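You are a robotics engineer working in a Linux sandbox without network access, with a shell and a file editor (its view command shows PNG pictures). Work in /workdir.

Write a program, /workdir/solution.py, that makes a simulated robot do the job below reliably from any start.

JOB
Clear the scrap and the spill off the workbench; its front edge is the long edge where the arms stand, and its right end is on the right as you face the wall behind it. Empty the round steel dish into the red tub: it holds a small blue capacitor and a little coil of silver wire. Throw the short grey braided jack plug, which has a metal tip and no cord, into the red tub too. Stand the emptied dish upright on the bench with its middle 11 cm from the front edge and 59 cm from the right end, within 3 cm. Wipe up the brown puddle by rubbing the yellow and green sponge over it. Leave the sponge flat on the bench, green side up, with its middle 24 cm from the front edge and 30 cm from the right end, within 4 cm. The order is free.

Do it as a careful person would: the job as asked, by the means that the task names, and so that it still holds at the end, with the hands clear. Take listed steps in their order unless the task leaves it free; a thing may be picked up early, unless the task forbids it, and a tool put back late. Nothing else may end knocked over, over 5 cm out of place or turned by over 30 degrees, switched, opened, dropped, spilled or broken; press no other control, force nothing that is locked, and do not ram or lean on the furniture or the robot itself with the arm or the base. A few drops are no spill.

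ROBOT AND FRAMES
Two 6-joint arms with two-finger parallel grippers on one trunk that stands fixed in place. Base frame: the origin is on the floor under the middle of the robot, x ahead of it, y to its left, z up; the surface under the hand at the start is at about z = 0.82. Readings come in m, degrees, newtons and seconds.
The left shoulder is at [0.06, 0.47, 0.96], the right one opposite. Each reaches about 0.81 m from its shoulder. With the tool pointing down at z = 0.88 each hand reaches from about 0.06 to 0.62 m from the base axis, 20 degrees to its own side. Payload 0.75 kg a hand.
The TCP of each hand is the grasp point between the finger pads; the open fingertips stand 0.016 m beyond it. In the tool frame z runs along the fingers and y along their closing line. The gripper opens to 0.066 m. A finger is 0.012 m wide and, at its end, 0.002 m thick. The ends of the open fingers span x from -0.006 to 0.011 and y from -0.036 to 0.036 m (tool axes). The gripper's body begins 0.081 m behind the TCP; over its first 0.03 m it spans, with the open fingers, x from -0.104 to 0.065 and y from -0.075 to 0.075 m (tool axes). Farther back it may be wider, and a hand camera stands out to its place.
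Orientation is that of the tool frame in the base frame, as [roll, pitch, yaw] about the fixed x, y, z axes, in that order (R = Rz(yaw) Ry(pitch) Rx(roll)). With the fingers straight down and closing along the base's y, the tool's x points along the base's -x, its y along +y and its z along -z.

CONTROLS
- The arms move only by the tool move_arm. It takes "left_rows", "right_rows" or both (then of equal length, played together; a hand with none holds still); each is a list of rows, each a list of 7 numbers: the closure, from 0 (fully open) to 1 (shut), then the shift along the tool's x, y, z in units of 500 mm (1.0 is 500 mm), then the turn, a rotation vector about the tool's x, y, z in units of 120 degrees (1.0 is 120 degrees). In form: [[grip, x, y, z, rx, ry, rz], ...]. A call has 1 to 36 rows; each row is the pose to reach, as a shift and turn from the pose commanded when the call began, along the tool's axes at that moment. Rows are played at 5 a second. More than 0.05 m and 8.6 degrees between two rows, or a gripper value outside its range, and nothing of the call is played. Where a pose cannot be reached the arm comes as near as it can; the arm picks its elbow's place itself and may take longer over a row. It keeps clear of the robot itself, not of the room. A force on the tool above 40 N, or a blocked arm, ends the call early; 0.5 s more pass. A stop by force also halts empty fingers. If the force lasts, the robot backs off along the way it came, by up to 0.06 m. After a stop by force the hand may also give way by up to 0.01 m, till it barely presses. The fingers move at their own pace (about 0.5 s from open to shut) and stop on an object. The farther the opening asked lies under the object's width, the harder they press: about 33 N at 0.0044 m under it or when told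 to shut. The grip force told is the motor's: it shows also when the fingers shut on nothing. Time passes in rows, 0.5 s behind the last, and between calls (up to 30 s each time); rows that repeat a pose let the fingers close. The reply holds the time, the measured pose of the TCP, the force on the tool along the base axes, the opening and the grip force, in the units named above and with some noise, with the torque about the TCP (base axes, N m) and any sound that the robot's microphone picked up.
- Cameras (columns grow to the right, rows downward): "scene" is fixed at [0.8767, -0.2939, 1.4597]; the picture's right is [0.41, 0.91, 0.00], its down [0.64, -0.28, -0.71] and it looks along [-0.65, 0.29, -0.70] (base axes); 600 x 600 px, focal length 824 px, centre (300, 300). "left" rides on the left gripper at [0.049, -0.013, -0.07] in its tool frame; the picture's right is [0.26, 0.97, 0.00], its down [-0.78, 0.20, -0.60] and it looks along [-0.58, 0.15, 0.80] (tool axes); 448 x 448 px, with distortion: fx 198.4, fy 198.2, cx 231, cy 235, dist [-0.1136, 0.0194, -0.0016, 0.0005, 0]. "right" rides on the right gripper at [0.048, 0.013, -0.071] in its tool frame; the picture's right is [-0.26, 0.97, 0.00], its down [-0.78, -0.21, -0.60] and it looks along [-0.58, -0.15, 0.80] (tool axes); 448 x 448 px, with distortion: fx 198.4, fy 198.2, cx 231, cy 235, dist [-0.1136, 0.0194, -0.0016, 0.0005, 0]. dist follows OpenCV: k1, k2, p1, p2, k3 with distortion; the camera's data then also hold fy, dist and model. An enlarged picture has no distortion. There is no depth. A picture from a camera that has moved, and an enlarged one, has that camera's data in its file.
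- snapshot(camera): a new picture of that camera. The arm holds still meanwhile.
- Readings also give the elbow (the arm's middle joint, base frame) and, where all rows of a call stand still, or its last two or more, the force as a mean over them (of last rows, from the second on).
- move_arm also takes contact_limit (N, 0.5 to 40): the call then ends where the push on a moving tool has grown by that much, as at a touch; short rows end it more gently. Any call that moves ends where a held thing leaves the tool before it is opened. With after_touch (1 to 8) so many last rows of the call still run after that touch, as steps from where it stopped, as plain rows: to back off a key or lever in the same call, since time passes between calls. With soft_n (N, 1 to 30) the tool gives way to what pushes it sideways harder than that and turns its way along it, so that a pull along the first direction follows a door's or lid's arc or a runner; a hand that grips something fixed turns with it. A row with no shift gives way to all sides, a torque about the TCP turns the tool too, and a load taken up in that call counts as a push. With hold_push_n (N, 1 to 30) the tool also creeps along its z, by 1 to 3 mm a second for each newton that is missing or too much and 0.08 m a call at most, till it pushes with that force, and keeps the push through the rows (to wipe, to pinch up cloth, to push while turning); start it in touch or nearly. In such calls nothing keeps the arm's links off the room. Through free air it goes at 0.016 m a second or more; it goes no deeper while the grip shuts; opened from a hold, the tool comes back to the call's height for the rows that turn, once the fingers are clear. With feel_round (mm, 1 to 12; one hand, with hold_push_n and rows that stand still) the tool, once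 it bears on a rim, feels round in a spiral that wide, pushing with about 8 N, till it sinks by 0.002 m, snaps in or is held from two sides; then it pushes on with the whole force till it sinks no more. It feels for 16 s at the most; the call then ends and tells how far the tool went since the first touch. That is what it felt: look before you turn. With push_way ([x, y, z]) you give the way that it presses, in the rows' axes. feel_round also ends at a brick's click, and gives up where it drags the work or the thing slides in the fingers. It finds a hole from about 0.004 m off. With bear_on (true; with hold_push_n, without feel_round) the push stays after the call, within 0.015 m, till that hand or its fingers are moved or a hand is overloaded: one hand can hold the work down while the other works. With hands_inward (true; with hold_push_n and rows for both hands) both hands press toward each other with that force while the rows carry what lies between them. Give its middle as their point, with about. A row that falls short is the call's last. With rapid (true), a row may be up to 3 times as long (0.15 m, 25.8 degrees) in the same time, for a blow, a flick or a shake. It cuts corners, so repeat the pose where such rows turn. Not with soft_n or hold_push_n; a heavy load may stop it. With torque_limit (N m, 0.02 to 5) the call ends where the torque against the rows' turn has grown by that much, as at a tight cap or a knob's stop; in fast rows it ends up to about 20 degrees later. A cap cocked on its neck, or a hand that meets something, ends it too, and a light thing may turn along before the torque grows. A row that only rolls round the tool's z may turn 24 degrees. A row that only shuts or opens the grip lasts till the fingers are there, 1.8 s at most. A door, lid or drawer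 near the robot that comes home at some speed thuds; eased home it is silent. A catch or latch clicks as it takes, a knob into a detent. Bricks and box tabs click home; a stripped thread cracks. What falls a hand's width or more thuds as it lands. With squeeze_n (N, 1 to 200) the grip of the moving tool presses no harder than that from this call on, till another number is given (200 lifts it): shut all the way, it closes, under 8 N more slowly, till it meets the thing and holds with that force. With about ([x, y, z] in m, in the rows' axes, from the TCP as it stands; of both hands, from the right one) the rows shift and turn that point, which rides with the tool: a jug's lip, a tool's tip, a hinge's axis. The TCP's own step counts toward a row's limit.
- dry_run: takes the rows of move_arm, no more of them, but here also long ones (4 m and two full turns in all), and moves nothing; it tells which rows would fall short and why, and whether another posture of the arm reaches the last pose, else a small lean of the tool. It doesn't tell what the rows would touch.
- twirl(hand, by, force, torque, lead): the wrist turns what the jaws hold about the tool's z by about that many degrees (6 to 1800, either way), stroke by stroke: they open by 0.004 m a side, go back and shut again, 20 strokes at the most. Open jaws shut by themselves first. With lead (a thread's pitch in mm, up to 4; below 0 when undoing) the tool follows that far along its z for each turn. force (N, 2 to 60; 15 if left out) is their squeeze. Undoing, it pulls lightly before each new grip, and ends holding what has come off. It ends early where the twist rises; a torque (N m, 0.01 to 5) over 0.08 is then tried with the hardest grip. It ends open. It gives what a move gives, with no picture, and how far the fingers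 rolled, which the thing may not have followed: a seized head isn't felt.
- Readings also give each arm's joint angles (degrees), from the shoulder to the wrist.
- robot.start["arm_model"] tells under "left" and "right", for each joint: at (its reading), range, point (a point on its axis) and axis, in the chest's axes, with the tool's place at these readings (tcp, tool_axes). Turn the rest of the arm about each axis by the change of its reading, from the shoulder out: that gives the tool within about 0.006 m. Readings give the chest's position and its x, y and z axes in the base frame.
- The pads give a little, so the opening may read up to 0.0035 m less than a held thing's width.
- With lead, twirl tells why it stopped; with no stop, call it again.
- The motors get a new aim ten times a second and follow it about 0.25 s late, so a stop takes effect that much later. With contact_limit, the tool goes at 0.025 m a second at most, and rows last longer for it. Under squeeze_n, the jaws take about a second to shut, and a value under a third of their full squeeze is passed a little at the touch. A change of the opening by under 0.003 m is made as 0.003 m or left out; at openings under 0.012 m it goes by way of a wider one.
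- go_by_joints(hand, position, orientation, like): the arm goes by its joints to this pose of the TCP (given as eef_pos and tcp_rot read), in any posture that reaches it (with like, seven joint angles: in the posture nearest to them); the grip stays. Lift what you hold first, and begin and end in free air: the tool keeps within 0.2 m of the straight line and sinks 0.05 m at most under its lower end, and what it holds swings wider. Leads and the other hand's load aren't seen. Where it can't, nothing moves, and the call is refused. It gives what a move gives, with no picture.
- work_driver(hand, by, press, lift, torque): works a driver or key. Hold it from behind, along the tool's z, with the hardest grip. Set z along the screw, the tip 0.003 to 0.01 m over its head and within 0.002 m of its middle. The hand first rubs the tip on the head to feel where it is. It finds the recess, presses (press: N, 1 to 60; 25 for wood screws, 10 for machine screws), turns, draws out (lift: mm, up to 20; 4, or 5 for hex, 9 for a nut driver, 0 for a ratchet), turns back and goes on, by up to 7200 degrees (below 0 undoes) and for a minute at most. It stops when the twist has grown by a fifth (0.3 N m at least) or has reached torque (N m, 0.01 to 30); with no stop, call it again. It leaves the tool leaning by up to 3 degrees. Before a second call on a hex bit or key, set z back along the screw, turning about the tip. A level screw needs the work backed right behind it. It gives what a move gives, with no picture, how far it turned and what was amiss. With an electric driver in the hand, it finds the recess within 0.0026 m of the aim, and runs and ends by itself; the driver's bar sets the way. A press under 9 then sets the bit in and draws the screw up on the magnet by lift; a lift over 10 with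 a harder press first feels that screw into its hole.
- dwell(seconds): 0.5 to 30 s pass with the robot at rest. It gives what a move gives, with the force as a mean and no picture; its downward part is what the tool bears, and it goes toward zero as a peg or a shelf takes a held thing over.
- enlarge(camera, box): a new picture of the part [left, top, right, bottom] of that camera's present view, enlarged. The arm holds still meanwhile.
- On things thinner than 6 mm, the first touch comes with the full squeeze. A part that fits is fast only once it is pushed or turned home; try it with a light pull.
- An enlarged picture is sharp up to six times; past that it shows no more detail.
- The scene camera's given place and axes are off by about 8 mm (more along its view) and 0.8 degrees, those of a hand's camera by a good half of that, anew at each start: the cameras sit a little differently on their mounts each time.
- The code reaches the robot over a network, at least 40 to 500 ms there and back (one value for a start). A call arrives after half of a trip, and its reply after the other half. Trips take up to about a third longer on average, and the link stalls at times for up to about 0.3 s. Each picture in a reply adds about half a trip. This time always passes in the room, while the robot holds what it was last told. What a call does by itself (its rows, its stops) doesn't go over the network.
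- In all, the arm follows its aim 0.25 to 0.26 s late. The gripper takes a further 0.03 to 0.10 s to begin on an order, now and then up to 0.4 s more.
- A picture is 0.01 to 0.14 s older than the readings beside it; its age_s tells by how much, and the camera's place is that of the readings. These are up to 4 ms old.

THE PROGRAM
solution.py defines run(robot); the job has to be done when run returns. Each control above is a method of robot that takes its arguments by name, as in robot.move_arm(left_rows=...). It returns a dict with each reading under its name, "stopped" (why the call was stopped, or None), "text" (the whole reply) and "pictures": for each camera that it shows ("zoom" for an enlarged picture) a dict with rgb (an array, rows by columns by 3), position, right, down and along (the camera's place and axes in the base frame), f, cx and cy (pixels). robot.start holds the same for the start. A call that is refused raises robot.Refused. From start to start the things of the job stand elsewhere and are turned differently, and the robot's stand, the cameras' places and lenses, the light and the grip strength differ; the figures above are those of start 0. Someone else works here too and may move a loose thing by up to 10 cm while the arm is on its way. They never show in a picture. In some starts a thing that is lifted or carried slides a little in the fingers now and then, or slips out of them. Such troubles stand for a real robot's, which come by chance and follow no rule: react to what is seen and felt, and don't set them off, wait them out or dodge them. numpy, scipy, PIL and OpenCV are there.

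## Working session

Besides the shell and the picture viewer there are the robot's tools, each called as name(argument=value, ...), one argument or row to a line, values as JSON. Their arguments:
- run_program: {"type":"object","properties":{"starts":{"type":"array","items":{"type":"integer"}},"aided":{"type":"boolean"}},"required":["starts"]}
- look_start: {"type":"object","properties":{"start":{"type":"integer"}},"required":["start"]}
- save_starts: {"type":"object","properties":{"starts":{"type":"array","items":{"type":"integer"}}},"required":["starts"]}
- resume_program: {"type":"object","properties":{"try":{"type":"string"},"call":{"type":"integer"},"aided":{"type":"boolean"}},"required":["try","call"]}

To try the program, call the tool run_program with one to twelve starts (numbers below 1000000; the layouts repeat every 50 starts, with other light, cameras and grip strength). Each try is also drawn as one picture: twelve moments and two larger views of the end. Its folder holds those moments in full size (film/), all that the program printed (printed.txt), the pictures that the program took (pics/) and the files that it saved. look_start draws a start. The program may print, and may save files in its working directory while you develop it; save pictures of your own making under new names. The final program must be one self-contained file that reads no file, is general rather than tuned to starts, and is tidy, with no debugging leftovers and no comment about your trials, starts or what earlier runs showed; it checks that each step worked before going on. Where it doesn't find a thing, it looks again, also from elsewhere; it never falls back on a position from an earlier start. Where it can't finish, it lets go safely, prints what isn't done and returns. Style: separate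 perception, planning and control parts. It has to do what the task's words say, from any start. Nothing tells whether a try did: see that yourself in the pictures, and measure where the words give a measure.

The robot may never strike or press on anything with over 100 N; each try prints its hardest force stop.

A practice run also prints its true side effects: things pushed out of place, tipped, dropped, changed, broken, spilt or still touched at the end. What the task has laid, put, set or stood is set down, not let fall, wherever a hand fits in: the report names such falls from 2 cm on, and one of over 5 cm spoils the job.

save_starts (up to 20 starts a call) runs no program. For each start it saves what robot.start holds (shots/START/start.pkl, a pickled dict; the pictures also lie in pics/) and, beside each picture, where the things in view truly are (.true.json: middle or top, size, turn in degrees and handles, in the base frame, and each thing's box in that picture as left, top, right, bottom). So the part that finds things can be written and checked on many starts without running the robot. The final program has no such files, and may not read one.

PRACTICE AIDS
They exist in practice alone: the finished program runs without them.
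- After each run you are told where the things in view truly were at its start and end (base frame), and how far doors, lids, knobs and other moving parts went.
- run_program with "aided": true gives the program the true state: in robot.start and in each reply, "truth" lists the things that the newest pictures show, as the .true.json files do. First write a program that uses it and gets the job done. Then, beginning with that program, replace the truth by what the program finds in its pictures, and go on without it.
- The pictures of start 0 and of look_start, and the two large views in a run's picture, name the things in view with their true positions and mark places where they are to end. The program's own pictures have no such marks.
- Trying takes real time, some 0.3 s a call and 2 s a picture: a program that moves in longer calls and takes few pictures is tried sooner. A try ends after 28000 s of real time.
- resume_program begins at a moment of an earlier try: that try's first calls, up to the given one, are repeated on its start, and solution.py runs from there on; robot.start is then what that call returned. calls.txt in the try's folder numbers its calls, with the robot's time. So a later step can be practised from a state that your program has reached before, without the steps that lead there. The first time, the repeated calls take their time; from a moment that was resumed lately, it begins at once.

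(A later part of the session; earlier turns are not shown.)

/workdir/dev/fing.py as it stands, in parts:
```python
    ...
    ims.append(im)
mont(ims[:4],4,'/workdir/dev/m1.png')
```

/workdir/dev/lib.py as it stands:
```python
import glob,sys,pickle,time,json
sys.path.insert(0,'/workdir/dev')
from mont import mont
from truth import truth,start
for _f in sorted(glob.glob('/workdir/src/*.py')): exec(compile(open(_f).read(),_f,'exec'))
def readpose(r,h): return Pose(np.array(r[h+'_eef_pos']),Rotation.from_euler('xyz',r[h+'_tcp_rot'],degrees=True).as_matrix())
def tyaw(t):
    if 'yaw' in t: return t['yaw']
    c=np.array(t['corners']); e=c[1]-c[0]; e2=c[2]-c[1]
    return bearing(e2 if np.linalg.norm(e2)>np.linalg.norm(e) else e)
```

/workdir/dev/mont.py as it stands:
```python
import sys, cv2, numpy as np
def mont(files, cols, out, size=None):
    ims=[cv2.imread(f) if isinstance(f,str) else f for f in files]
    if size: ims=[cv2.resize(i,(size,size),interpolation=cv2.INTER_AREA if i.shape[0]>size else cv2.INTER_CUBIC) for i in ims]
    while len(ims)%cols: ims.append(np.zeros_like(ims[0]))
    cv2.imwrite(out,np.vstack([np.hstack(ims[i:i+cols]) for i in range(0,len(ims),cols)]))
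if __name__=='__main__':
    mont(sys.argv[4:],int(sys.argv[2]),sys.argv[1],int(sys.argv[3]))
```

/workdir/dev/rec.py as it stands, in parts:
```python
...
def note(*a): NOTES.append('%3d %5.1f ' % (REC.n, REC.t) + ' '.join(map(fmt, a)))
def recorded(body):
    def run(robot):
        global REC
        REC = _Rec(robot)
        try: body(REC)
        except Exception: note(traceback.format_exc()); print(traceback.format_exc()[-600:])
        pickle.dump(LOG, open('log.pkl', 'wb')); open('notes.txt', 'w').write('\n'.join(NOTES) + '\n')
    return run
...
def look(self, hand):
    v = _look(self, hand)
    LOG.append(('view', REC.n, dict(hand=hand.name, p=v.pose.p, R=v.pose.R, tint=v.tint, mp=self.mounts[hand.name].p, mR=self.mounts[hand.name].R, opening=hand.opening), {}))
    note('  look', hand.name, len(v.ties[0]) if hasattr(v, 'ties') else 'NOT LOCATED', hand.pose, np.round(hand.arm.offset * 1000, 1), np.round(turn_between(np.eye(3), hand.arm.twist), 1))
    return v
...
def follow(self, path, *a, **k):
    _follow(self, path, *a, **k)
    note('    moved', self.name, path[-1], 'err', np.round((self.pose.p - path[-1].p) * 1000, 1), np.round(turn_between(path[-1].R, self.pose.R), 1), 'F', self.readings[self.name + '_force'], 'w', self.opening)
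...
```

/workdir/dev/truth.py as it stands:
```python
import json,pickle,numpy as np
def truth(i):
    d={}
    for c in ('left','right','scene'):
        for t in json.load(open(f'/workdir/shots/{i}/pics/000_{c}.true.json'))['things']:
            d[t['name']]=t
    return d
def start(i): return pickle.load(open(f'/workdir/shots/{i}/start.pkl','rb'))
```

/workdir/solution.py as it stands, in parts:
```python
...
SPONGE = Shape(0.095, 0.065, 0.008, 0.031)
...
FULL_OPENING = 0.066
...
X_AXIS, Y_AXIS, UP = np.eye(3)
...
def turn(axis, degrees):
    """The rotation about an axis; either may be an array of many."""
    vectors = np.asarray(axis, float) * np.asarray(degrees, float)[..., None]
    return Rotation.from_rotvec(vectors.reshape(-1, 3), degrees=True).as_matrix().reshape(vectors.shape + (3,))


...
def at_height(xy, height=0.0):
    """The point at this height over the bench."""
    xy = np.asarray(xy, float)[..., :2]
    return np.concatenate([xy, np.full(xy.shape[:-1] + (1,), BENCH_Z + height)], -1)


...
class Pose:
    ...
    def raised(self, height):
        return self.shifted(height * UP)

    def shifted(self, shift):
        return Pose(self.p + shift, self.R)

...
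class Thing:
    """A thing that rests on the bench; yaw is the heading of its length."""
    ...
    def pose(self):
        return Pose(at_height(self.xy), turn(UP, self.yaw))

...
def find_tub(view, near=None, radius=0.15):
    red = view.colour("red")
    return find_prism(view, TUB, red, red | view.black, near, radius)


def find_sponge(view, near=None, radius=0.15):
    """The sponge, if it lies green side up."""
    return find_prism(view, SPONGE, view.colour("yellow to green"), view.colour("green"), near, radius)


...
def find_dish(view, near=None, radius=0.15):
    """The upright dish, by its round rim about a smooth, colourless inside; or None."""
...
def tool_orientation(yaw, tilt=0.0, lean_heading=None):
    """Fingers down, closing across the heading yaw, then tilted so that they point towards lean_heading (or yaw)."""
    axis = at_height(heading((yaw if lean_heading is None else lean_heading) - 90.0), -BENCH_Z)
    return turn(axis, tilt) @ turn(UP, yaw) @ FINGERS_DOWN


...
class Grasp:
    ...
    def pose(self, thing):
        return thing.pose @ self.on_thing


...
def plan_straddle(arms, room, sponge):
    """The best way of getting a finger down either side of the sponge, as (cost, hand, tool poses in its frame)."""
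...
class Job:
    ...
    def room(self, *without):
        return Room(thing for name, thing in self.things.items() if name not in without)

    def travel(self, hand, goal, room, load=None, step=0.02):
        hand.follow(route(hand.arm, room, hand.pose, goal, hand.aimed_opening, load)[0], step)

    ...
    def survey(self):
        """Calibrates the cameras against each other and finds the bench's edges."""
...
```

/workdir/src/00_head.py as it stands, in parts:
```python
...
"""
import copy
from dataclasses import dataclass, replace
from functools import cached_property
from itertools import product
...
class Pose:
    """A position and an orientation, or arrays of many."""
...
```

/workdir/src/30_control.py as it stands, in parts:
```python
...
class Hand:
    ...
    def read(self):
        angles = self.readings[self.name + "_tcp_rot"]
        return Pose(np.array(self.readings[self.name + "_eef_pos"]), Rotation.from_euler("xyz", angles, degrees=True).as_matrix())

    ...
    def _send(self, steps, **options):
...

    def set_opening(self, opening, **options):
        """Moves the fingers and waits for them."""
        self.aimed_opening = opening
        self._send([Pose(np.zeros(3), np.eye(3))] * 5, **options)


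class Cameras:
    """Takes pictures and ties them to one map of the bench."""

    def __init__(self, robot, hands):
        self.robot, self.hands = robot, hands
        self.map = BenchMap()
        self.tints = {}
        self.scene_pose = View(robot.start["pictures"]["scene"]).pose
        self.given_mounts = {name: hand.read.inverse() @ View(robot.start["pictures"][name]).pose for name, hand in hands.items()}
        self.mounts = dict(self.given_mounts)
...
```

run_program(
  starts=[1,4],
  aided=true,
)

```text
start 1: the program ran to its end; ended at 61 s after 22 calls; force stops 0; side effects: sponge is still touched; sponge was laid on the spill, not wiped over it; picture: runs/008_start1/film.png
truly, at the start (base frame, m): blue capacitor middle [0.497, -0.074, 0.83], turned -90.0 degrees; red battery recycling tub middle [0.475, 0.138, 0.847], turned -165.0 degrees; tinned wire coil middle [0.465, -0.08, 0.827], turned -90.0 degrees; braided jack plug middle [0.418, 0.22, 0.824], turned 21.0 degrees; steel dish middle [0.48, -0.08, 0.834], turned -90.0 degrees; workbench front strip top [0.365, 0.4, 0.82], turned -90.0 degrees; sponge middle [0.316, -0.168, 0.836]; microfibre cloth middle [0.368, -0.332, 0.823], its own corners [[0.275, -0.234, 0.823], [0.269, -0.42, 0.823], [0.455, -0.427, 0.823], [0.461, -0.241, 0.823]], 100% lying open; bench cleaner bottle trigger middle [0.55, -0.389, 1.0], turned to -0.0 degrees (shut 0.0, open 20.0); green filter board middle [0.6, -0.03, 0.826], turned -82.0 degrees; bench cleaner bottle middle [0.55, -0.42, 0.932], turned -90.0 degrees; flux pen's cap middle [0.642, -0.181, 0.826], turned 0.0 degrees; flux pen middle [0.642, -0.133, 0.826], turned 0.0 degrees; flux brush middle [0.581, -0.32,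 0.828], turned -10.0 degrees; soldering iron middle [0.736, -0.2, 0.9], turned 0.0 degrees
truly, at the end (base frame, m): blue capacitor middle [0.497, -0.074, 0.83], turned -90.0 degrees; red battery recycling tub middle [0.475, 0.138, 0.847], turned -165.0 degrees; tinned wire coil middle [0.465, -0.08, 0.827], turned -90.0 degrees; braided jack plug middle [0.418, 0.22, 0.824], turned 21.0 degrees; steel dish middle [0.48, -0.08, 0.834], turned -90.0 degrees; workbench front strip top [0.365, 0.4, 0.82], turned -90.0 degrees; sponge middle [0.309, -0.173, 0.836]; microfibre cloth middle [0.368, -0.332, 0.823], its own corners [[0.275, -0.234, 0.823], [0.269, -0.42, 0.823], [0.455, -0.427, 0.823], [0.461, -0.241, 0.823]], 100% lying open; green filter board middle [0.6, -0.03, 0.826], turned -82.0 degrees; flux brush middle [0.581, -0.32, 0.828], turned -10.0 degrees; flux pen's cap middle [0.642, -0.181, 0.826], turned 0.0 degrees; flux pen middle [0.642, -0.133, 0.826], turned 0.0 degrees; bench cleaner bottle middle [0.55, -0.42, 0.932], turned -90.0 degrees; bench cleaner bottle trigger middle [0.55, -0.389, 1.0], turned to -0.0 degrees (shut 0.0, open 20.0); open radio middle [0.61, 0.456, 0.845], turned -90.0 degrees; soldering iron's cord middle [0.742, -0.217, 0.845]
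truly, parts that move: bench cleaner bottle trigger turns from 0 (shut) to 20 (open) degrees: -0 at the start, -0 to -0 on the way, -0 at the end
tion.py", line 1180, in run
    try: body(REC)
         ~~~~^^^^^
  File "solution.py", line 1218, in body
    hand.set_opening(0.042); note('grip',hand.opening,hand.readings[name+'_gripper_force'])
    ~~~~~~~~~~~~~~~~^^^^^^^
  File "solution.py", line 1033, in set_opening
    self._send([Pose(np.zeros(3), np.eye(3))] * 5, **options)
    ~~~~~~~~~~^^^^^^^^^^^^^^^^^^^^^^^^^^^^^^^^^^^^^^^^^^^^^^^
  File "solution.py", line 998, in _send
    raise Stopped(reply["stopped"])
<run_path>.Stopped: stopped in row 4 (right hand): the held thing left the tool; the commanded pose is now the measured one

start 4: the program ran to its end; ended at 68 s after 22 calls; force stops 0; side effects: sponge is still touched; sponge was laid on the spill, not wiped over it; picture: runs/008_start4/film.png
truly, at the start (base frame, m): blue capacitor middle [0.547, -0.074, 0.83], turned -90.0 degrees; red battery recycling tub middle [0.518, 0.202, 0.847], turned 96.0 degrees; tinned wire coil middle [0.515, -0.08, 0.827], turned -90.0 degrees; braided jack plug middle [0.4, 0.204, 0.824], turned 108.0 degrees; steel dish middle [0.53, -0.08, 0.834], turned -90.0 degrees; workbench front strip top [0.415, 0.4, 0.82], turned -90.0 degrees; sponge middle [0.443, -0.181, 0.836]; bench cleaner bottle middle [0.6, -0.42, 0.932], turned -90.0 degrees
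truly, at the end (base frame, m): blue capacitor middle [0.547, -0.074, 0.83], turned -90.0 degrees; red battery recycling tub middle [0.518, 0.202, 0.847], turned 96.0 degrees; tinned wire coil middle [0.515, -0.08, 0.827], turned -90.0 degrees; braided jack plug middle [0.4, 0.204, 0.824], turned 108.0 degrees; steel dish middle [0.53, -0.08, 0.834], turned -90.0 degrees; workbench front strip top [0.415, 0.4, 0.82], turned -90.0 degrees; sponge middle [0.439, -0.173, 0.836]; microfibre cloth middle [0.418, -0.332, 0.823], its own corners [[0.325, -0.235, 0.823], [0.319, -0.42, 0.823], [0.505, -0.427, 0.823], [0.511, -0.241, 0.823]], 100% lying open; flux pen's cap middle [0.692, -0.181, 0.826], turned 0.0 degrees; green filter board middle [0.65, -0.03, 0.826], turned -82.0 degrees; flux pen middle [0.692, -0.134, 0.826], turned 0.0 degrees; flux brush middle [0.631, -0.32, 0.828], turned -10.0 degrees; bench cleaner bottle middle [0.6, -0.42, 0.932], turned -90.0 degrees; bench cleaner bottle trigger middle [0.6, -0.389, 1.0], turned to -0.0 degrees (shut 0.0, open 20.0); soldering iron middle [0.786, -0.2, 0.9], turned 0.0 degrees; solder reel middle [0.778, -0.117, 0.834], turned -90.0 degrees
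truly, parts that move: bench cleaner bottle trigger turns from 0 (shut) to 20 (open) degrees: -0 at the start, -0 to -0 on the way, -0 at the end
tion.py", line 1180, in run
    try: body(REC)
         ~~~~^^^^^
  File "solution.py", line 1218, in body
    hand.set_opening(0.042); note('grip',hand.opening,hand.readings[name+'_gripper_force'])
    ~~~~~~~~~~~~~~~~^^^^^^^
  File "solution.py", line 1033, in set_opening
    self._send([Pose(np.zeros(3), np.eye(3))] * 5, **options)
    ~~~~~~~~~~^^^^^^^^^^^^^^^^^^^^^^^^^^^^^^^^^^^^^^^^^^^^^^^
  File "solution.py", line 998, in _send
    raise Stopped(reply["stopped"])
<run_path>.Stopped: stopped in row 2 (right hand): the held thing left the tool; the commanded pose is now the measured one
```

```bash
cd /workdir; python - <<'E'
p='src/30_control.py'; s=open(p).read()
old=s[s.index('    def set_opening('):s.index('class Cameras')]
new='''    def set_opening(self, opening, **options):
        """Moves the fingers and waits for them. A soft thing that gives way can end the call early, so it is repeated."""
        self.aimed_opening = opening
        for _ in range(4):
            with suppress(Stopped):
                return self._send([Pose(np.zeros(3), np.eye(3))] * 5, **options)


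'''
s=s.replace(old,new); open(p,'w').write(s)
p='src/00_head.py'; s=open(p).read()
s=s.replace("import copy\n","import copy\nfrom contextlib import suppress\n"); open(p,'w').write(s)
p='dev/rec.py'; s=open(p).read()
s=s.replace("print(traceback.format_exc()[-600:])","print(traceback.format_exc()[-150:])"); open(p,'w').write(s)
E
cat src/*.py dev/rec.py dev/exp3.py > solution.py; python -c "import solution"
```

```text
(no output)
```

run_program(
  starts=[4],
  aided=true,
)

```text
start 4: the program ran to its end; ended at 146 s after 75 calls; force stops 0; side effects: sponge is still touched; picture: runs/009_start4/film.png
truly, at the start (base frame, m): blue capacitor middle [0.547, -0.074, 0.83], turned -90.0 degrees; red battery recycling tub middle [0.518, 0.202, 0.847], turned 96.0 degrees; tinned wire coil middle [0.515, -0.08, 0.827], turned -90.0 degrees; braided jack plug middle [0.4, 0.204, 0.824], turned 108.0 degrees; steel dish middle [0.53, -0.08, 0.834], turned -90.0 degrees; workbench front strip top [0.415, 0.4, 0.82], turned -90.0 degrees; sponge middle [0.443, -0.181, 0.836]; bench cleaner bottle middle [0.6, -0.42, 0.932], turned -90.0 degrees
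truly, at the end (base frame, m): blue capacitor middle [0.547, -0.074, 0.83], turned -90.0 degrees; red battery recycling tub middle [0.518, 0.202, 0.847], turned 96.0 degrees; tinned wire coil middle [0.515, -0.08, 0.827], turned -90.0 degrees; braided jack plug middle [0.4, 0.204, 0.824], turned 108.0 degrees; steel dish middle [0.53, -0.08, 0.834], turned -90.0 degrees; workbench front strip top [0.415, 0.4, 0.82], turned -90.0 degrees; sponge middle [0.268, -0.429, 1.073]; microfibre cloth middle [0.418, -0.332, 0.823], its own corners [[0.325, -0.235, 0.823], [0.319, -0.42, 0.823], [0.505, -0.427, 0.823], [0.511, -0.241, 0.823]], 100% lying open; bench cleaner bottle trigger middle [0.6, -0.389, 1.0], turned to -0.0 degrees (shut 0.0, open 20.0); bench cleaner bottle middle [0.6, -0.42, 0.932], turned -90.0 degrees
truly, parts that move: bench cleaner bottle trigger turns from 0 (shut) to 20 (open) degrees: -0 at the start, -0 to -0 on the way, -0 at the end
```

```bash
cd /workdir; sed -n '14,200p' runs/009_start4/notes.txt | sed 's/.name.: .sponge., //; s/.corners.*top_z//' | cut -c1-170; cd dev; cat > shots.py <<'E'
from lib import *
def pics(run,a=0,b=9999,cams=None):
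    L=pickle.load(open(glob.glob('/workdir/runs/%s*/log.pkl'%run)[0],'rb'))
    return [(n,c,p) for name,n,kw,r in L if a<=n<=b for c,p in (r.get('pictures') or {}).items() if cams is None or c in cams]
def show(P,cols=4,size=336,out='/workdir/dev/m1.png'):
    ims=[]
    for n,c,p in P:
        im=cv2.resize((255*(p['rgb'][...,::-1]/255.)**0.7).astype(np.uint8),(size,size),interpolation=cv2.INTER_AREA)
        cv2.putText(im,'%d %s'%(n,c),(4,14),0,0.5,(0,255,255),1); ims.append(im)
    mont(ims,cols,out)
if __name__=='__main__':
    P=pics(sys.argv[1],int(sys.argv[2]),int(sys.argv[3]),sys.argv[4].split(',') if len(sys.argv)>4 and sys.argv[4]!='-' else None)
    show(P,*(int(x) for x in sys.argv[5:]))
E
python shots.py 009_start4 20 200 - 6 250
```

```text
 16  55.9     moved right Pose([ 0.4474 -0.1879  0.9075] yaw 19.4 tilt 12.0) err [ 1.9  2.4 -2.4] [-0.3 -0.  -0.1] F [-14.8, -8.8, -1.2] w 0.0661
 17  55.9   look right 67 Pose([ 0.4486 -0.1813  0.8988] yaw 21.4 tilt 12.8) [-2.7  3.1 -5.3] [-3.2 -3.4  0.1]
 17  55.9 sponge seen Thing(0.4445 -0.1815 20.2)
 18  59.5     moved right Pose([ 0.4472 -0.1889  0.8805] yaw 20.2 tilt 12.0) err [-1.8  0.4 -3.3] [-0.   0.6  0.4] F [2.9, 1.6, 6] w 0.0661
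 19  64.7     moved right Pose([ 0.4418 -0.174   0.845 ] yaw 20.2 tilt 0.0) err [-0.2 -0.6 -4.9] [-0.4  0.2 -0.1] F [0, -1.6, 6] w 0.0661
 20  64.7   look right 75 Pose([ 0.443  -0.1726  0.843 ] yaw 21.0 tilt 0.4) [-1.2  5.1 -2.4] [-2.3 -3.8  1. ]
 20  64.7 truth {'centre': [0.44, -0.174, 0.836], ': 0.852}
 21  64.7   look right 77 Pose([ 0.4431 -0.1727  0.843 ] yaw 21.0 tilt 0.5) [-1.1  5.  -2.4] [-2.3 -3.8  1. ]
 21  64.7 sponge seen Thing(0.4422 -0.1738 22.6)
 22  69.0 STOP stopped in row 2 (right hand): the held thing left the tool; the commanded pose is now the measured one
 23  70.8 grip 0.043 6.8
 24  70.8   look right 69 Pose([ 0.4417 -0.1713  0.841 ] yaw 20.9 tilt 0.4) [-1.3  5.3 -2.5] [-2.4 -3.9  0.9]
 25  73.7     moved right Pose([ 0.4417 -0.1713  0.866 ] yaw 20.9 tilt 0.4) err [ 0.5 -0.7 -3.3] [-0.4  0.1  0.1] F [-0.8, -1.3, -9.2] w 0.043
 26  73.7   look right 83 Pose([ 0.4423 -0.1721  0.8625] yaw 20.7 tilt 0.0) [-1.2  5.2 -2.7] [-2.4 -4.1  0.7]
 26  73.7 truth {'centre': [0.44, -0.173, 0.856], ': 0.873} 0.043
 27  77.9     moved right Pose([ 0.4033 -0.0675  0.866 ] yaw -1.7 tilt 0.4) err [1.  0.2 2.5] [-0.2 -0.4  0.2] F [-14, -16.2, -1.5] w 0.043
 28  77.9   look right 77 Pose([ 0.4038 -0.0641  0.8681] yaw -2.0 tilt 1.2) [-1.7  8.5 -3.1] [-1.7 -4.4  0.1]
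 29  80.9     moved right Pose([ 0.4033 -0.0675  0.849 ] yaw -1.7 tilt 0.4) err [-1.5 -0.6  1.2] [-0.   0.  -0.4] F [1.6, 3, 5.4] w 0.043
 30  81.9     moved right Pose([ 0.4033 -0.0675  0.849 ] yaw -1.7 tilt 0.4) err [-0.3  0.1 -1.3] [-0.   0.1  0. ] F [-14.7, -15.7, -0.7] w 0.043
 31  82.9     moved right Pose([ 0.4033 -0.0675  0.849 ] yaw -1.7 tilt 0.4) err [ 1.5 -0.4 -0.6] [0.1 0.1 0. ] F [-2.4, -0.4, -2.2] w 0.043
 32  83.9     moved right Pose([ 0.4033 -0.0675  0.849 ] yaw -1.7 tilt 0.4) err [ 1.1 -0.6 -0.6] [-0.2 -0.   0. ] F [11.1, 10.8, -2.4] w 0.043
 33  83.9   look right 71 Pose([ 0.4041 -0.068   0.8486] yaw -1.5 tilt 0.1) [-2.   8.6 -2.9] [-1.7 -4.3  0.3]
 34  86.7     moved right Pose([ 0.4033 -0.0675  0.838 ] yaw -1.7 tilt 0.4) err [-0.8 -0.2  2.4] [-0.1 -0.   0. ] F [2.1, 1.6, 9.5] w 0.043
 35  86.7   look right 79 Pose([ 0.4026 -0.0676  0.8402] yaw -1.6 tilt 0.3) [-1.9  8.7 -3.1] [-1.7 -4.3  0.4]
 35  86.7 truth {'centre': [0.399, -0.069, 0.836], ': 0.852}
 36  90.1     moved right Pose([ 0.4033 -0.0175  0.838 ] yaw -1.7 tilt 0.4) err [ 3.6 -3.9  1.8] [-0.1 -0.5  0.2] F [-14.6, -21.9, 3.7] w 0.0434
 37  90.1   look right 68 Pose([ 0.4067 -0.0207  0.84  ] yaw -2.1 tilt 0.9) [-2.2  9.5 -2.9] [-1.5 -4.5 -0.1]
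 38  90.1 truth {'centre': [0.403, -0.022, 0.836], ': 0.852}
 39  93.4     moved right Pose([ 0.4033 -0.0675  0.838 ] yaw -1.7 tilt 0.4) err [-5.1  8.5  0.6] [ 0.6 -0.3  0.2] F [11.8, 18.6, 2.6] w 0.043
 40  93.4   look right 84 Pose([ 0.3981 -0.0598  0.8388] yaw -1.0 tilt 1.0) [-2.3  8.7 -2.7] [-1.6 -4.7  0.5]
 42  96.8     moved right Pose([ 0.4033 -0.0175  0.838 ] yaw -1.7 tilt 0.4) err [ 8.  -7.2  0.6] [-0.3 -0.4 -0.2] F [-16.5, -22.2, 6.2] w 0.0434
 43  96.8   look right 83 Pose([ 0.4113 -0.0244  0.8383] yaw -2.5 tilt 0.3) [-2.3  9.1 -3. ] [-1.5 -4.5 -0.2]
 44  96.8 truth {'centre': [0.408, -0.025, 0.836], ': 0.853}
 45 100.4     moved right Pose([ 0.4033 -0.0675  0.838 ] yaw -1.7 tilt 0.4) err [-5.5  7.  -0.8] [ 0.6  0.2 -0.2] F [13.1, 17.9, 3.1] w 0.043
 46 100.4   look right 81 Pose([ 0.3979 -0.0609  0.8372] yaw -1.3 tilt 0.9) [-2.2  8.7 -3. ] [-1.6 -4.5  0.4]
 48 103.4     moved right Pose([ 0.4033 -0.0675  0.835 ] yaw -1.7 tilt 0.4) err [-3.8  4.9  1.8] [ 0.8 -0.   0.7] F [10.8, 19, 5] w 0.0434
 49 103.4   look right 70 Pose([ 0.3994 -0.0627  0.8369] yaw -1.0 tilt 1.2) [-2.4  8.6 -2.8] [-1.6 -4.6  0.4]
 49 103.4 truth {'centre': [0.396, -0.062, 0.836], ': 0.853}
 50 106.1     moved right Pose([ 0.4033 -0.0175  0.835 ] yaw -1.7 tilt 0.4) err [ 11.9 -10.4   2.1] [-0.7 -0.7 -0.5] F [-16.2, -22.6, 7.9] w 0.0434
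 51 106.1   look right 75 Pose([ 0.4156 -0.0276  0.8371] yaw -2.8 tilt 0.6) [-2.   9.  -2.8] [-1.5 -4.5 -0.1]
 52 106.1 truth {'centre': [0.412, -0.029, 0.836], ': 0.853}
 53 109.6     moved right Pose([ 0.4033 -0.0675  0.835 ] yaw -1.7 tilt 0.4) err [-5.8  6.7  0.9] [ 0.5 -0.3  0.1] F [15.1, 18.7, 3.7] w 0.043
 54 109.6   look right 71 Pose([ 0.3974 -0.0612  0.8359] yaw -1.1 tilt 0.9) [-2.1  8.7 -2.8] [-1.5 -4.6  0.5]
 56 113.0     moved right Pose([ 0.4033 -0.0175  0.835 ] yaw -1.7 tilt 0.4) err [ 6.7 -9.7  1.4] [-0.3 -0.3 -0.2] F [-14.5, -22.9, 8.7] w 0.0437
 57 113.0   look right 73 Pose([ 0.41   -0.027   0.8362] yaw -2.6 tilt 0.2) [-2.1  9.  -3. ] [-1.5 -4.5 -0.1]
 58 113.0 truth {'centre': [0.406, -0.028, 0.836], ': 0.853}
 59 116.5     moved right Pose([ 0.4033 -0.0675  0.835 ] yaw -1.7 tilt 0.4) err [-6.5 11.8  0.5] [ 0.7 -0.1  0.5] F [14, 19.7, 5] w 0.043
 60 116.5   look right 80 Pose([ 0.3966 -0.0561  0.8356] yaw -0.7 tilt 1.0) [-2.3  8.7 -2.9] [-1.6 -4.5  0.5]
 62 120.1     moved right Pose([ 0.4033 -0.0675  0.866 ] yaw -1.7 tilt 0.4) err [  1.2  -6.4 -14.3] [-1.3  0.9 -0.2] F [1, 2.1, -7.1] w 0.043
 63 122.9     moved right Pose([ 0.4417 -0.1713  0.866 ] yaw 20.9 tilt 0.4) err [-1.4 -1.4  0.6] [ 0.3  0.4 -0.5] F [17.4, 12.7, -1.6] w 0.043
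 64 122.9   look right 78 Pose([ 0.4417 -0.1766  0.8667] yaw 20.5 tilt 1.1) [-0.9  4.8 -2.8] [-2.5 -4.   0.7]
 65 126.5     moved right Pose([ 0.4417 -0.1713  0.841 ] yaw 20.9 tilt 0.4) err [-0.3 -1.1  4.2] [ 0.3  0.2 -0.2] F [3.8, 1.5, 4.9] w 0.043
 66 127.5     moved right Pose([ 0.4417 -0.1713  0.841 ] yaw 20.9 tilt 0.4) err [1.5 1.2 1.4] [ 0.6 -0.4 -0.1] F [3.6, 2.2, 5] w 0.043
 67 128.5     moved right Pose([ 0.4417 -0.1713  0.841 ] yaw 20.9 tilt 0.4) err [ 1.1  0.7 -0.3] [ 0.2 -0.5  0.1] F [-12.9, -9.2, 0.8] w 0.043
 68 129.6     moved right Pose([ 0.4417 -0.1713  0.841 ] yaw 20.9 tilt 0.4) err [-0.1  0.3 -0.1] [-0.1  0.1 -0.2] F [-14, -10.4, 0.4] w 0.043
 70 131.6   look right 64 Pose([ 0.4411 -0.1706  0.8404] yaw 20.8 tilt 0.6) [-1.4  5.  -3. ] [-2.4 -4.   0.8]
 71 136.6     moved right Pose([ 0.4417 -0.1713  0.901 ] yaw 20.9 tilt 0.4) err [-0.5 -1.8 -3.5] [-0.5  0.6 -0.1] F [-1.1, -0.9, -8.5] w 0.0661
 72 136.6   look right 68 Pose([ 0.4418 -0.1737  0.8981] yaw 20.3 tilt 0.6) [-0.8  4.4 -2.4] [-2.5 -4.2  0.3]
 74 144.9     moved right Pose([ 0.27 -0.42  1.1 ] yaw 0.0 tilt 0.0) err [-2.8 -3.1  5. ] [ 0.6 -0.9 -0.2] F [1, 1.1, -8.6] w 0.0661
 75 144.9 truth {'centre': [0.268, -0.429, 1.073], ': 1.095}
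```

View /workdir/dev/m1.png

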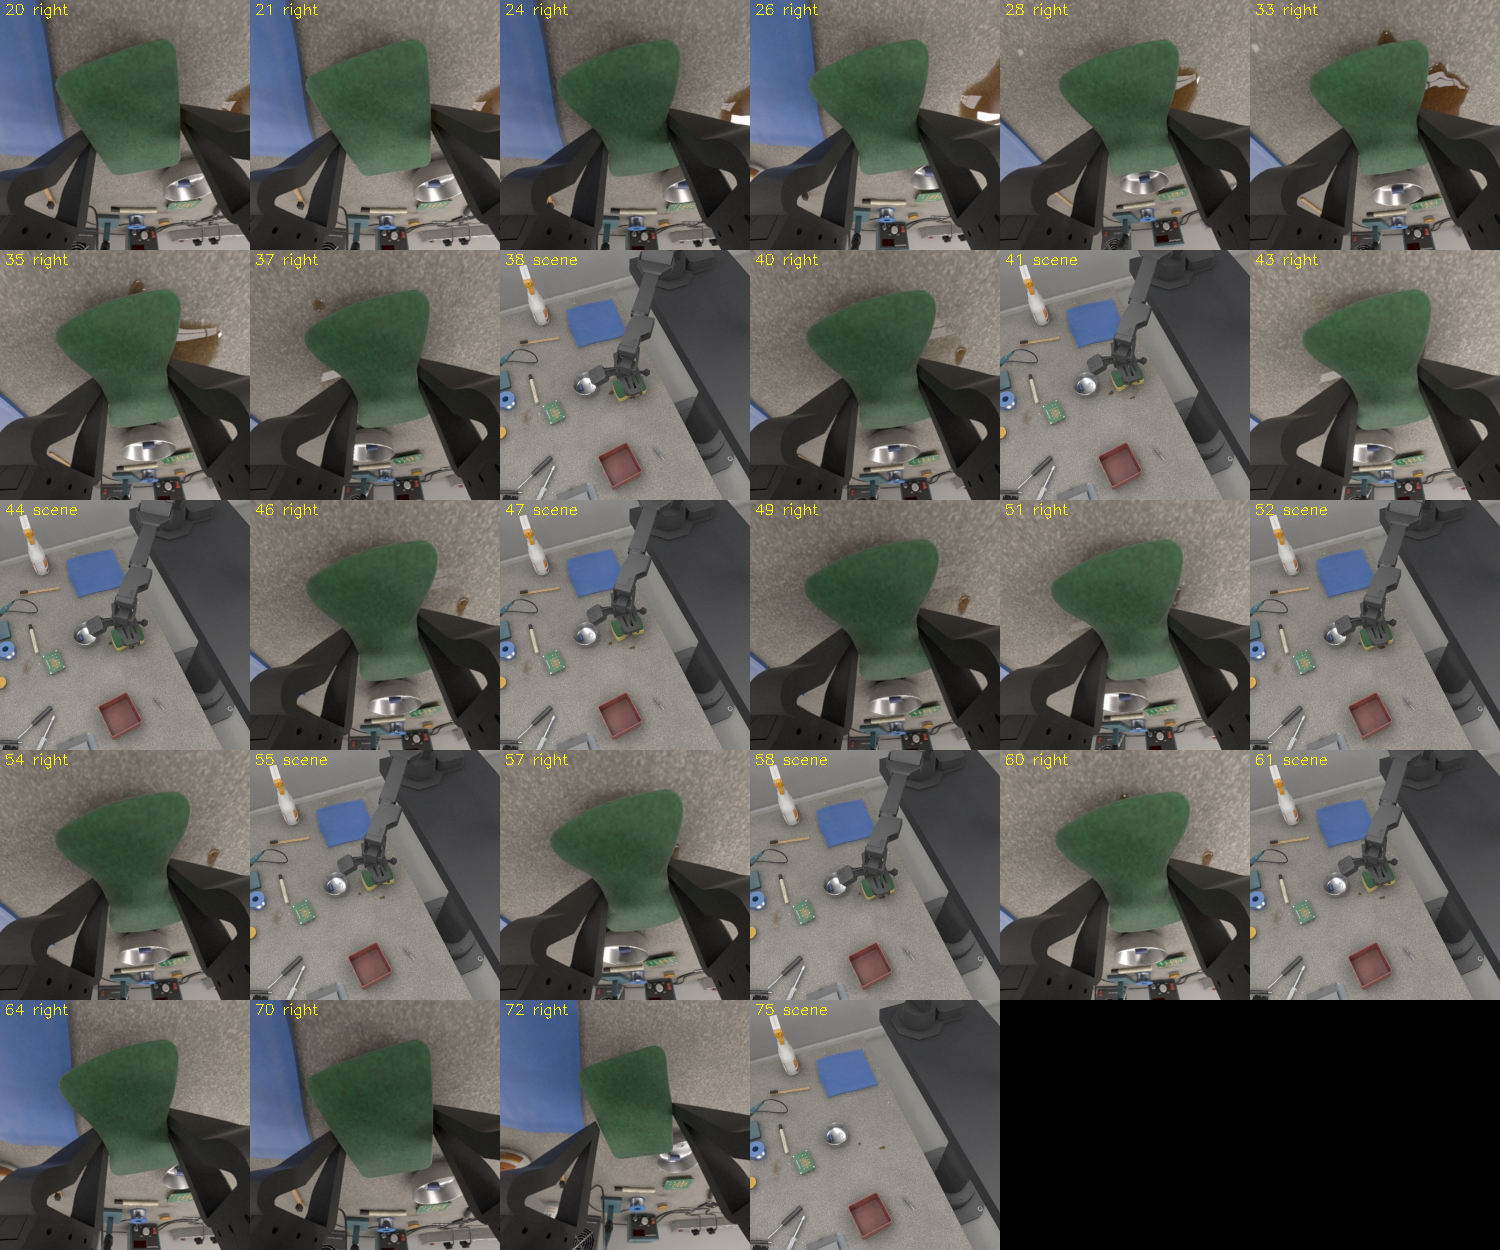

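```bash
cd /workdir
cat > dev/exp4.py <<'E'
def body(robot):
    job=Job(robot); cam=job.cameras
    scene=job.survey()[0]
    job.things=dict(tub=find_tub(scene),dish=find_dish(scene),sponge=find_sponge(scene))
    sp=job.things['sponge']; hand=job.hands['right']; home=np.array([sp.xy[0]*0+job.things['dish'].xy[0]-0.07,job.things['dish'].xy[1]-0.10])
    def tr(tag):
        robot.snapshot(camera='right'); t=robot.truth['sponge']; note(tag,t['centre'],t['top_z'],'tcp',hand.pose.p); return t['centre'][2]
    def F(path,*a):
        for k in range(3):
            try: return hand.follow(path,*a)
            except Stopped: path=path[-1:]
    held=False
    for variant in ('slow','slide','lock','wiggle','yawwiggle','slide2','rollout','pitchout'):
        if not held:
            for k in range(2):
                v=cam.look(hand) if k or variant!='slow' else scene; s=find_sponge(v,sp.xy,0.08); sp=s or sp
                if k==0: cost,name,st=plan_straddle({'right':hand.arm},job.room('sponge'),sp); job.travel(hand,sp.pose@st[0],job.room()); y0=sp.yaw
                else: sp=replace(sp,yaw=y0+(sp.yaw-y0+90)%180-90)
            F([sp.pose@st[1]],0.005); F([sp.pose@x for x in st[2:]],0.002,2.0); tr('straddled')
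        else: F([rest],0.004)
        hand.set_opening(0.042)
        rest=Pose(at_height(home,0.026),tool_orientation(0.0)); F([hand.pose.raised(0.015),rest.raised(0.015)]); cam.look(hand); F([rest.raised(-0.002)],0.004); sp=Thing(SPONGE,home,0.0)
        hand.set_opening(FULL_OPENING); note('=====',variant); tr('opened'); P=hand.pose
        if variant=='slow':
            for h in (0.006,0.012,0.018,0.024,0.032): F([P.raised(h)],0.001); tr('up %g'%h)
            robot.dwell(seconds=8)
        if variant=='slide':
            for x in (0.02,0.04,0.06): F([P.shifted(np.array([-x,0,-x/10]))],0.003); tr('x %g'%x)
            F([hand.pose.raised(0.04)],0.003)
        if variant=='slide2':
            for x in (0.02,0.04,0.06): F([P.shifted(np.array([-x,0,0]))],0.012); tr('x %g'%x)
            F([hand.pose.raised(0.04)],0.003)
        def rolled(side,roll,dy,dz):
            tip=np.array([0,side*0.033,0.015]); R=turn(X_AXIS,-side*roll)@P.R
            return Pose(P@tip+np.array([0,-side*dy,dz])-R@tip,R)
        if variant=='lock':
            F([P.raised(0.012)],0.002); tr('up'); F([rolled(1,0,0.005,0.005),rolled(1,20,0.010,0.003)],0.002,2.0); tr('rolled'); F([rolled(1,20,0.002,0.003),rolled(1,20,0.0,0.035)],0.003)
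        if variant=='rollout':
            F([rolled(1,8,0.006,0.012),rolled(1,20,0.012,0.012)],0.002,2.0); tr('rolled'); F([rolled(1,20,0.004,0.012),rolled(1,20,0.0,0.035)],0.003)
        if variant=='wiggle':
            F([P.shifted(np.array([0,0.005*(-1)**k,0.002*k])) for k in range(16)],0.02)
        if variant=='yawwiggle':
            F([Pose(P.p+UP*0.002*k,turn(UP,2.2*(-1)**k)@P.R) for k in range(16)],0.02)
        if variant=='pitchout':
            F([P.shifted(np.array([0.005*(-1)**k,0,0.002*k])) for k in range(16)],0.02)
        held=tr('END')>0.839; note('RESULT',variant,'STUCK' if held else 'free')
        if not held: F([Pose(at_height(home,0.09),P.R)])
run=recorded(body)
E
cat src/*.py dev/rec.py dev/exp4.py > solution.py; python -c "import solution"
```

```text
(no output)
```

run_program(
  starts=[4,1],
  aided=true,
)

```text
start 4: the program ran to its end; ended at 337 s after 168 calls; force stops 0; side effects: sponge is still touched; picture: runs/010_start4/film.png
truly, at the start (base frame, m): blue capacitor middle [0.547, -0.074, 0.83], turned -90.0 degrees; red battery recycling tub middle [0.518, 0.202, 0.847], turned 96.0 degrees; tinned wire coil middle [0.515, -0.08, 0.827], turned -90.0 degrees; braided jack plug middle [0.4, 0.204, 0.824], turned 108.0 degrees; steel dish middle [0.53, -0.08, 0.834], turned -90.0 degrees; workbench front strip top [0.415, 0.4, 0.82], turned -90.0 degrees; sponge middle [0.443, -0.181, 0.836]; bench cleaner bottle middle [0.6, -0.42, 0.932], turned -90.0 degrees
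truly, at the end (base frame, m): blue capacitor middle [0.547, -0.074, 0.83], turned -90.0 degrees; red battery recycling tub middle [0.518, 0.202, 0.847], turned 96.0 degrees; tinned wire coil middle [0.515, -0.08, 0.827], turned -90.0 degrees; braided jack plug middle [0.4, 0.204, 0.824], turned 108.0 degrees; steel dish middle [0.53, -0.08, 0.834], turned -90.0 degrees; workbench front strip top [0.415, 0.4, 0.82], turned -90.0 degrees; sponge middle [0.454, -0.179, 0.841]; microfibre cloth middle [0.418, -0.332, 0.823], its own corners [[0.325, -0.235, 0.823], [0.319, -0.42, 0.823], [0.505, -0.427, 0.823], [0.511, -0.241, 0.823]], 100% lying open; flux pen's cap middle [0.692, -0.181, 0.826], turned 0.0 degrees; flux pen middle [0.692, -0.134, 0.826], turned 0.0 degrees; green filter board middle [0.65, -0.03, 0.826], turned -82.0 degrees; flux brush middle [0.631, -0.32, 0.828], turned -10.0 degrees; bench cleaner bottle trigger middle [0.6, -0.389, 1.0], turned to -0.0 degrees (shut 0.0, open 20.0); bench cleaner bottle middle [0.6, -0.42, 0.932], turned -90.0 degrees; soldering iron middle [0.786, -0.2, 0.9], turned 0.0 degrees; solder reel middle [0.778, -0.117, 0.834], turned -90.0 degrees
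truly, parts that move: bench cleaner bottle trigger turns from 0 (shut) to 20 (open) degrees: -0 at the start, -0 to -0 on the way, -0 at the end

start 1: the program ran to its end; ended at 281 s after 155 calls; force stops 0; side effects: none; picture: runs/010_start1/film.png
truly, at the start (base frame, m): blue capacitor middle [0.497, -0.074, 0.83], turned -90.0 degrees; red battery recycling tub middle [0.475, 0.138, 0.847], turned -165.0 degrees; tinned wire coil middle [0.465, -0.08, 0.827], turned -90.0 degrees; braided jack plug middle [0.418, 0.22, 0.824], turned 21.0 degrees; steel dish middle [0.48, -0.08, 0.834], turned -90.0 degrees; workbench front strip top [0.365, 0.4, 0.82], turned -90.0 degrees; sponge middle [0.316, -0.168, 0.836]; microfibre cloth middle [0.368, -0.332, 0.823], its own corners [[0.275, -0.234, 0.823], [0.269, -0.42, 0.823], [0.455, -0.427, 0.823], [0.461, -0.241, 0.823]], 100% lying open; bench cleaner bottle trigger middle [0.55, -0.389, 1.0], turned to -0.0 degrees (shut 0.0, open 20.0); green filter board middle [0.6, -0.03, 0.826], turned -82.0 degrees; bench cleaner bottle middle [0.55, -0.42, 0.932], turned -90.0 degrees; flux pen's cap middle [0.642, -0.181, 0.826], turned 0.0 degrees; flux pen middle [0.642, -0.133, 0.826], turned 0.0 degrees; flux brush middle [0.581, -0.32, 0.828], turned -10.0 degrees; soldering iron middle [0.736, -0.2, 0.9], turned 0.0 degrees
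truly, at the end (base frame, m): blue capacitor middle [0.497, -0.074, 0.83], turned -90.0 degrees; red battery recycling tub middle [0.475, 0.138, 0.847], turned -165.0 degrees; tinned wire coil middle [0.465, -0.08, 0.827], turned -90.0 degrees; braided jack plug middle [0.418, 0.22, 0.824], turned 21.0 degrees; steel dish middle [0.48, -0.08, 0.834], turned -90.0 degrees; workbench front strip top [0.365, 0.4, 0.82], turned -90.0 degrees; sponge middle [0.41, -0.18, 0.836]; microfibre cloth middle [0.368, -0.332, 0.823], its own corners [[0.275, -0.234, 0.823], [0.269, -0.42, 0.823], [0.455, -0.427, 0.823], [0.461, -0.241, 0.823]], 100% lying open; flux pen's cap middle [0.642, -0.181, 0.826], turned 0.0 degrees; flux pen middle [0.642, -0.133, 0.826], turned 0.0 degrees; green filter board middle [0.6, -0.03, 0.826], turned -82.0 degrees; flux brush middle [0.581, -0.32, 0.828], turned -10.0 degrees; bench cleaner bottle trigger middle [0.55, -0.389, 1.0], turned to -0.0 degrees (shut 0.0, open 20.0); bench cleaner bottle middle [0.55, -0.42, 0.932], turned -90.0 degrees; soldering iron middle [0.736, -0.2, 0.9], turned 0.0 degrees; solder reel middle [0.728, -0.117, 0.834], turned -90.0 degrees
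truly, parts that move: bench cleaner bottle trigger turns from 0 (shut) to 20 (open) degrees: -0 at the start, -0 to -0 on the way, -0 at the end
```

```bash
cd /workdir; for s in 4 1; do sed -n '14,400p' runs/010_start$s/notes.txt | grep -v "moved\|look\|STOP\|=====" | cut -c11-110; echo; done
```

```text
opened [0.458, -0.181, 0.836] 0.852 tcp [ 0.461  -0.1812  0.8396]
up 0.006 [0.457, -0.181, 0.836] 0.852 tcp [ 0.4624 -0.1808  0.8449]
up 0.012 [0.457, -0.181, 0.836] 0.852 tcp [ 0.4619 -0.1809  0.8531]
up 0.018 [0.457, -0.181, 0.836] 0.852 tcp [ 0.4611 -0.1808  0.8591]
up 0.024 [0.457, -0.181, 0.836] 0.852 tcp [ 0.4611 -0.181   0.8648]
up 0.032 [0.457, -0.181, 0.836] 0.852 tcp [ 0.4612 -0.1808  0.8735]
END [0.457, -0.181, 0.836] 0.852 tcp [ 0.4612 -0.1808  0.8735]
RESULT slow free
straddled [0.457, -0.172, 0.836] 0.852 tcp [ 0.4589 -0.1732  0.845 ]
opened [0.458, -0.181, 0.836] 0.852 tcp [ 0.463  -0.1813  0.8452]
x 0.02 [0.454, -0.184, 0.836] 0.852 tcp [ 0.4414 -0.1839  0.8388]
x 0.04 [0.453, -0.184, 0.836] 0.852 tcp [ 0.422  -0.1832  0.8391]
x 0.06 [0.453, -0.184, 0.836] 0.852 tcp [ 0.4021 -0.1817  0.8392]
END [0.453, -0.184, 0.836] 0.852 tcp [ 0.4018 -0.1806  0.8805]
RESULT slide free
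straddled [0.452, -0.193, 0.836] 0.852 tcp [ 0.4527 -0.1928  0.8427]
opened [0.461, -0.18, 0.836] 0.852 tcp [ 0.4599 -0.1801  0.8415]
up [0.461, -0.18, 0.836] 0.852 tcp [ 0.4615 -0.1795  0.8523]
rolled [0.463, -0.186, 0.836] 0.852 tcp [ 0.4629 -0.1819  0.8615]
END [0.463, -0.186, 0.836] 0.852 tcp [ 0.4605 -0.1714  0.886 ]
RESULT lock free
straddled [0.462, -0.178, 0.836] 0.852 tcp [ 0.4639 -0.1787  0.8436]
opened [0.457, -0.182, 0.836] 0.852 tcp [ 0.4603 -0.1821  0.8455]
END [0.455, -0.19, 0.842] 0.862 tcp [ 0.4598 -0.1887  0.8686]
RESULT wiggle STUCK
opened [0.455, -0.179, 0.836] 0.852 tcp [ 0.4593 -0.1805  0.8413]
END [0.455, -0.179, 0.836] 0.852 tcp [ 0.4616 -0.179   0.87  ]
RESULT yawwiggle free
straddled [0.454, -0.187, 0.836] 0.852 tcp [ 0.4566 -0.1867  0.8457]
opened [0.459, -0.18, 0.836] 0.852 tcp [ 0.4604 -0.1801  0.8419]
x 0.02 [0.457, -0.18, 0.836] 0.852 tcp [ 0.4405 -0.1802  0.8383]
x 0.04 [0.457, -0.18, 0.836] 0.852 tcp [ 0.4211 -0.1808  0.8421]
x 0.06 [0.457, -0.18, 0.836] 0.852 tcp [ 0.4012 -0.1798  0.8428]
END [0.457, -0.18, 0.836] 0.852 tcp [ 0.4019 -0.178   0.8842]
RESULT slide2 free
straddled [0.458, -0.17, 0.836] 0.852 tcp [ 0.4591 -0.1714  0.8436]
opened [0.456, -0.182, 0.836] 0.852 tcp [ 0.4587 -0.1816  0.8442]
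rolled [0.457, -0.191, 0.838] 0.855 tcp [ 0.4589 -0.1862  0.8663]
END [0.457, -0.19, 0.836] 0.852 tcp [ 0.4584 -0.1744  0.8845]
RESULT rollout free
straddled [0.457, -0.199, 0.836] 0.852 tcp [ 0.4585 -0.1981  0.8431]
opened [0.46, -0.179, 0.836] 0.852 tcp [ 0.4602 -0.1789  0.8411]
END [0.454, -0.179, 0.84] 0.857 tcp [ 0.4546 -0.1783  0.8662]
RESULT pitchout STUCK

opened [0.409, -0.18, 0.836] 0.852 tcp [ 0.4127 -0.1799  0.8404]
up 0.006 [0.409, -0.18, 0.836] 0.852 tcp [ 0.4127 -0.1799  0.8425]
up 0.012 [0.41, -0.179, 0.837] 0.853 tcp [ 0.4134 -0.179   0.8524]
up 0.018 [0.409, -0.179, 0.836] 0.852 tcp [ 0.4133 -0.1792  0.8608]
up 0.024 [0.412, -0.179, 0.839] 0.858 tcp [ 0.4144 -0.1788  0.8665]
up 0.032 [0.409, -0.179, 0.848] 0.874 tcp [ 0.4121 -0.1799  0.8738]
END [0.411, -0.179, 0.85] 0.875 tcp [ 0.4121 -0.1799  0.8738]
RESULT slow STUCK
opened [0.41, -0.179, 0.836] 0.852 tcp [ 0.4122 -0.1803  0.841 ]
x 0.02 [0.41, -0.18, 0.836] 0.852 tcp [ 0.3934 -0.1804  0.8377]
x 0.04 [0.41, -0.179, 0.836] 0.852 tcp [ 0.3714 -0.1787  0.8383]
x 0.06 [0.409, -0.179, 0.836] 0.852 tcp [ 0.3517 -0.1791  0.8359]
END [0.409, -0.179, 0.836] 0.852 tcp [ 0.3504 -0.1782  0.877 ]
RESULT slide free
straddled [0.409, -0.187, 0.836] 0.852 tcp [ 0.4135 -0.1887  0.8449]
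opened [0.408, -0.177, 0.836] 0.852 tcp [ 0.4115 -0.1774  0.8431]
up [0.408, -0.177, 0.837] 0.852 tcp [ 0.4121 -0.1768  0.8536]
rolled [0.408, -0.184, 0.84] 0.86 tcp [ 0.4124 -0.1787  0.862 ]
END [0.407, -0.174, 0.865] 0.884 tcp [ 0.411  -0.1693  0.8837]
RESULT lock STUCK
opened [0.409, -0.179, 0.836] 0.852 tcp [ 0.4123 -0.1801  0.8405]
END [0.41, -0.182, 0.839] 0.857 tcp [ 0.4134 -0.185   0.8684]
RESULT wiggle free
straddled [0.41, -0.189, 0.836] 0.852 tcp [ 0.4131 -0.1907  0.8419]
opened [0.41, -0.179, 0.836] 0.852 tcp [ 0.4123 -0.1793  0.8418]
END [0.411, -0.176, 0.839] 0.858 tcp [ 0.4129 -0.1784  0.8704]
RESULT yawwiggle free
straddled [0.41, -0.149, 0.836] 0.852 tcp [ 0.4134 -0.15    0.8447]
opened [0.41, -0.178, 0.836] 0.852 tcp [ 0.4143 -0.1791  0.845 ]
x 0.02 [0.409, -0.179, 0.836] 0.852 tcp [ 0.393  -0.1809  0.8423]
x 0.04 [0.407, -0.179, 0.836] 0.852 tcp [ 0.3734 -0.1785  0.8462]
x 0.06 [0.407, -0.179, 0.836] 0.852 tcp [ 0.3532 -0.1782  0.8457]
END [0.407, -0.179, 0.836] 0.852 tcp [ 0.3523 -0.1779  0.8868]
RESULT slide2 free
straddled [0.407, -0.185, 0.836] 0.852 tcp [ 0.4113 -0.1869  0.8447]
opened [0.409, -0.179, 0.836] 0.852 tcp [ 0.4138 -0.1796  0.8418]
rolled [0.409, -0.189, 0.842] 0.863 tcp [ 0.414  -0.1835  0.8639]
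END [0.407, -0.179, 0.86] 0.886 tcp [ 0.4126 -0.1726  0.8829]
RESULT rollout STUCK
opened [0.411, -0.178, 0.836] 0.852 tcp [ 0.4139 -0.1792  0.8451]
END [0.41, -0.18, 0.836] 0.852 tcp [ 0.4105 -0.1803  0.8732]
RESULT pitchout free
```

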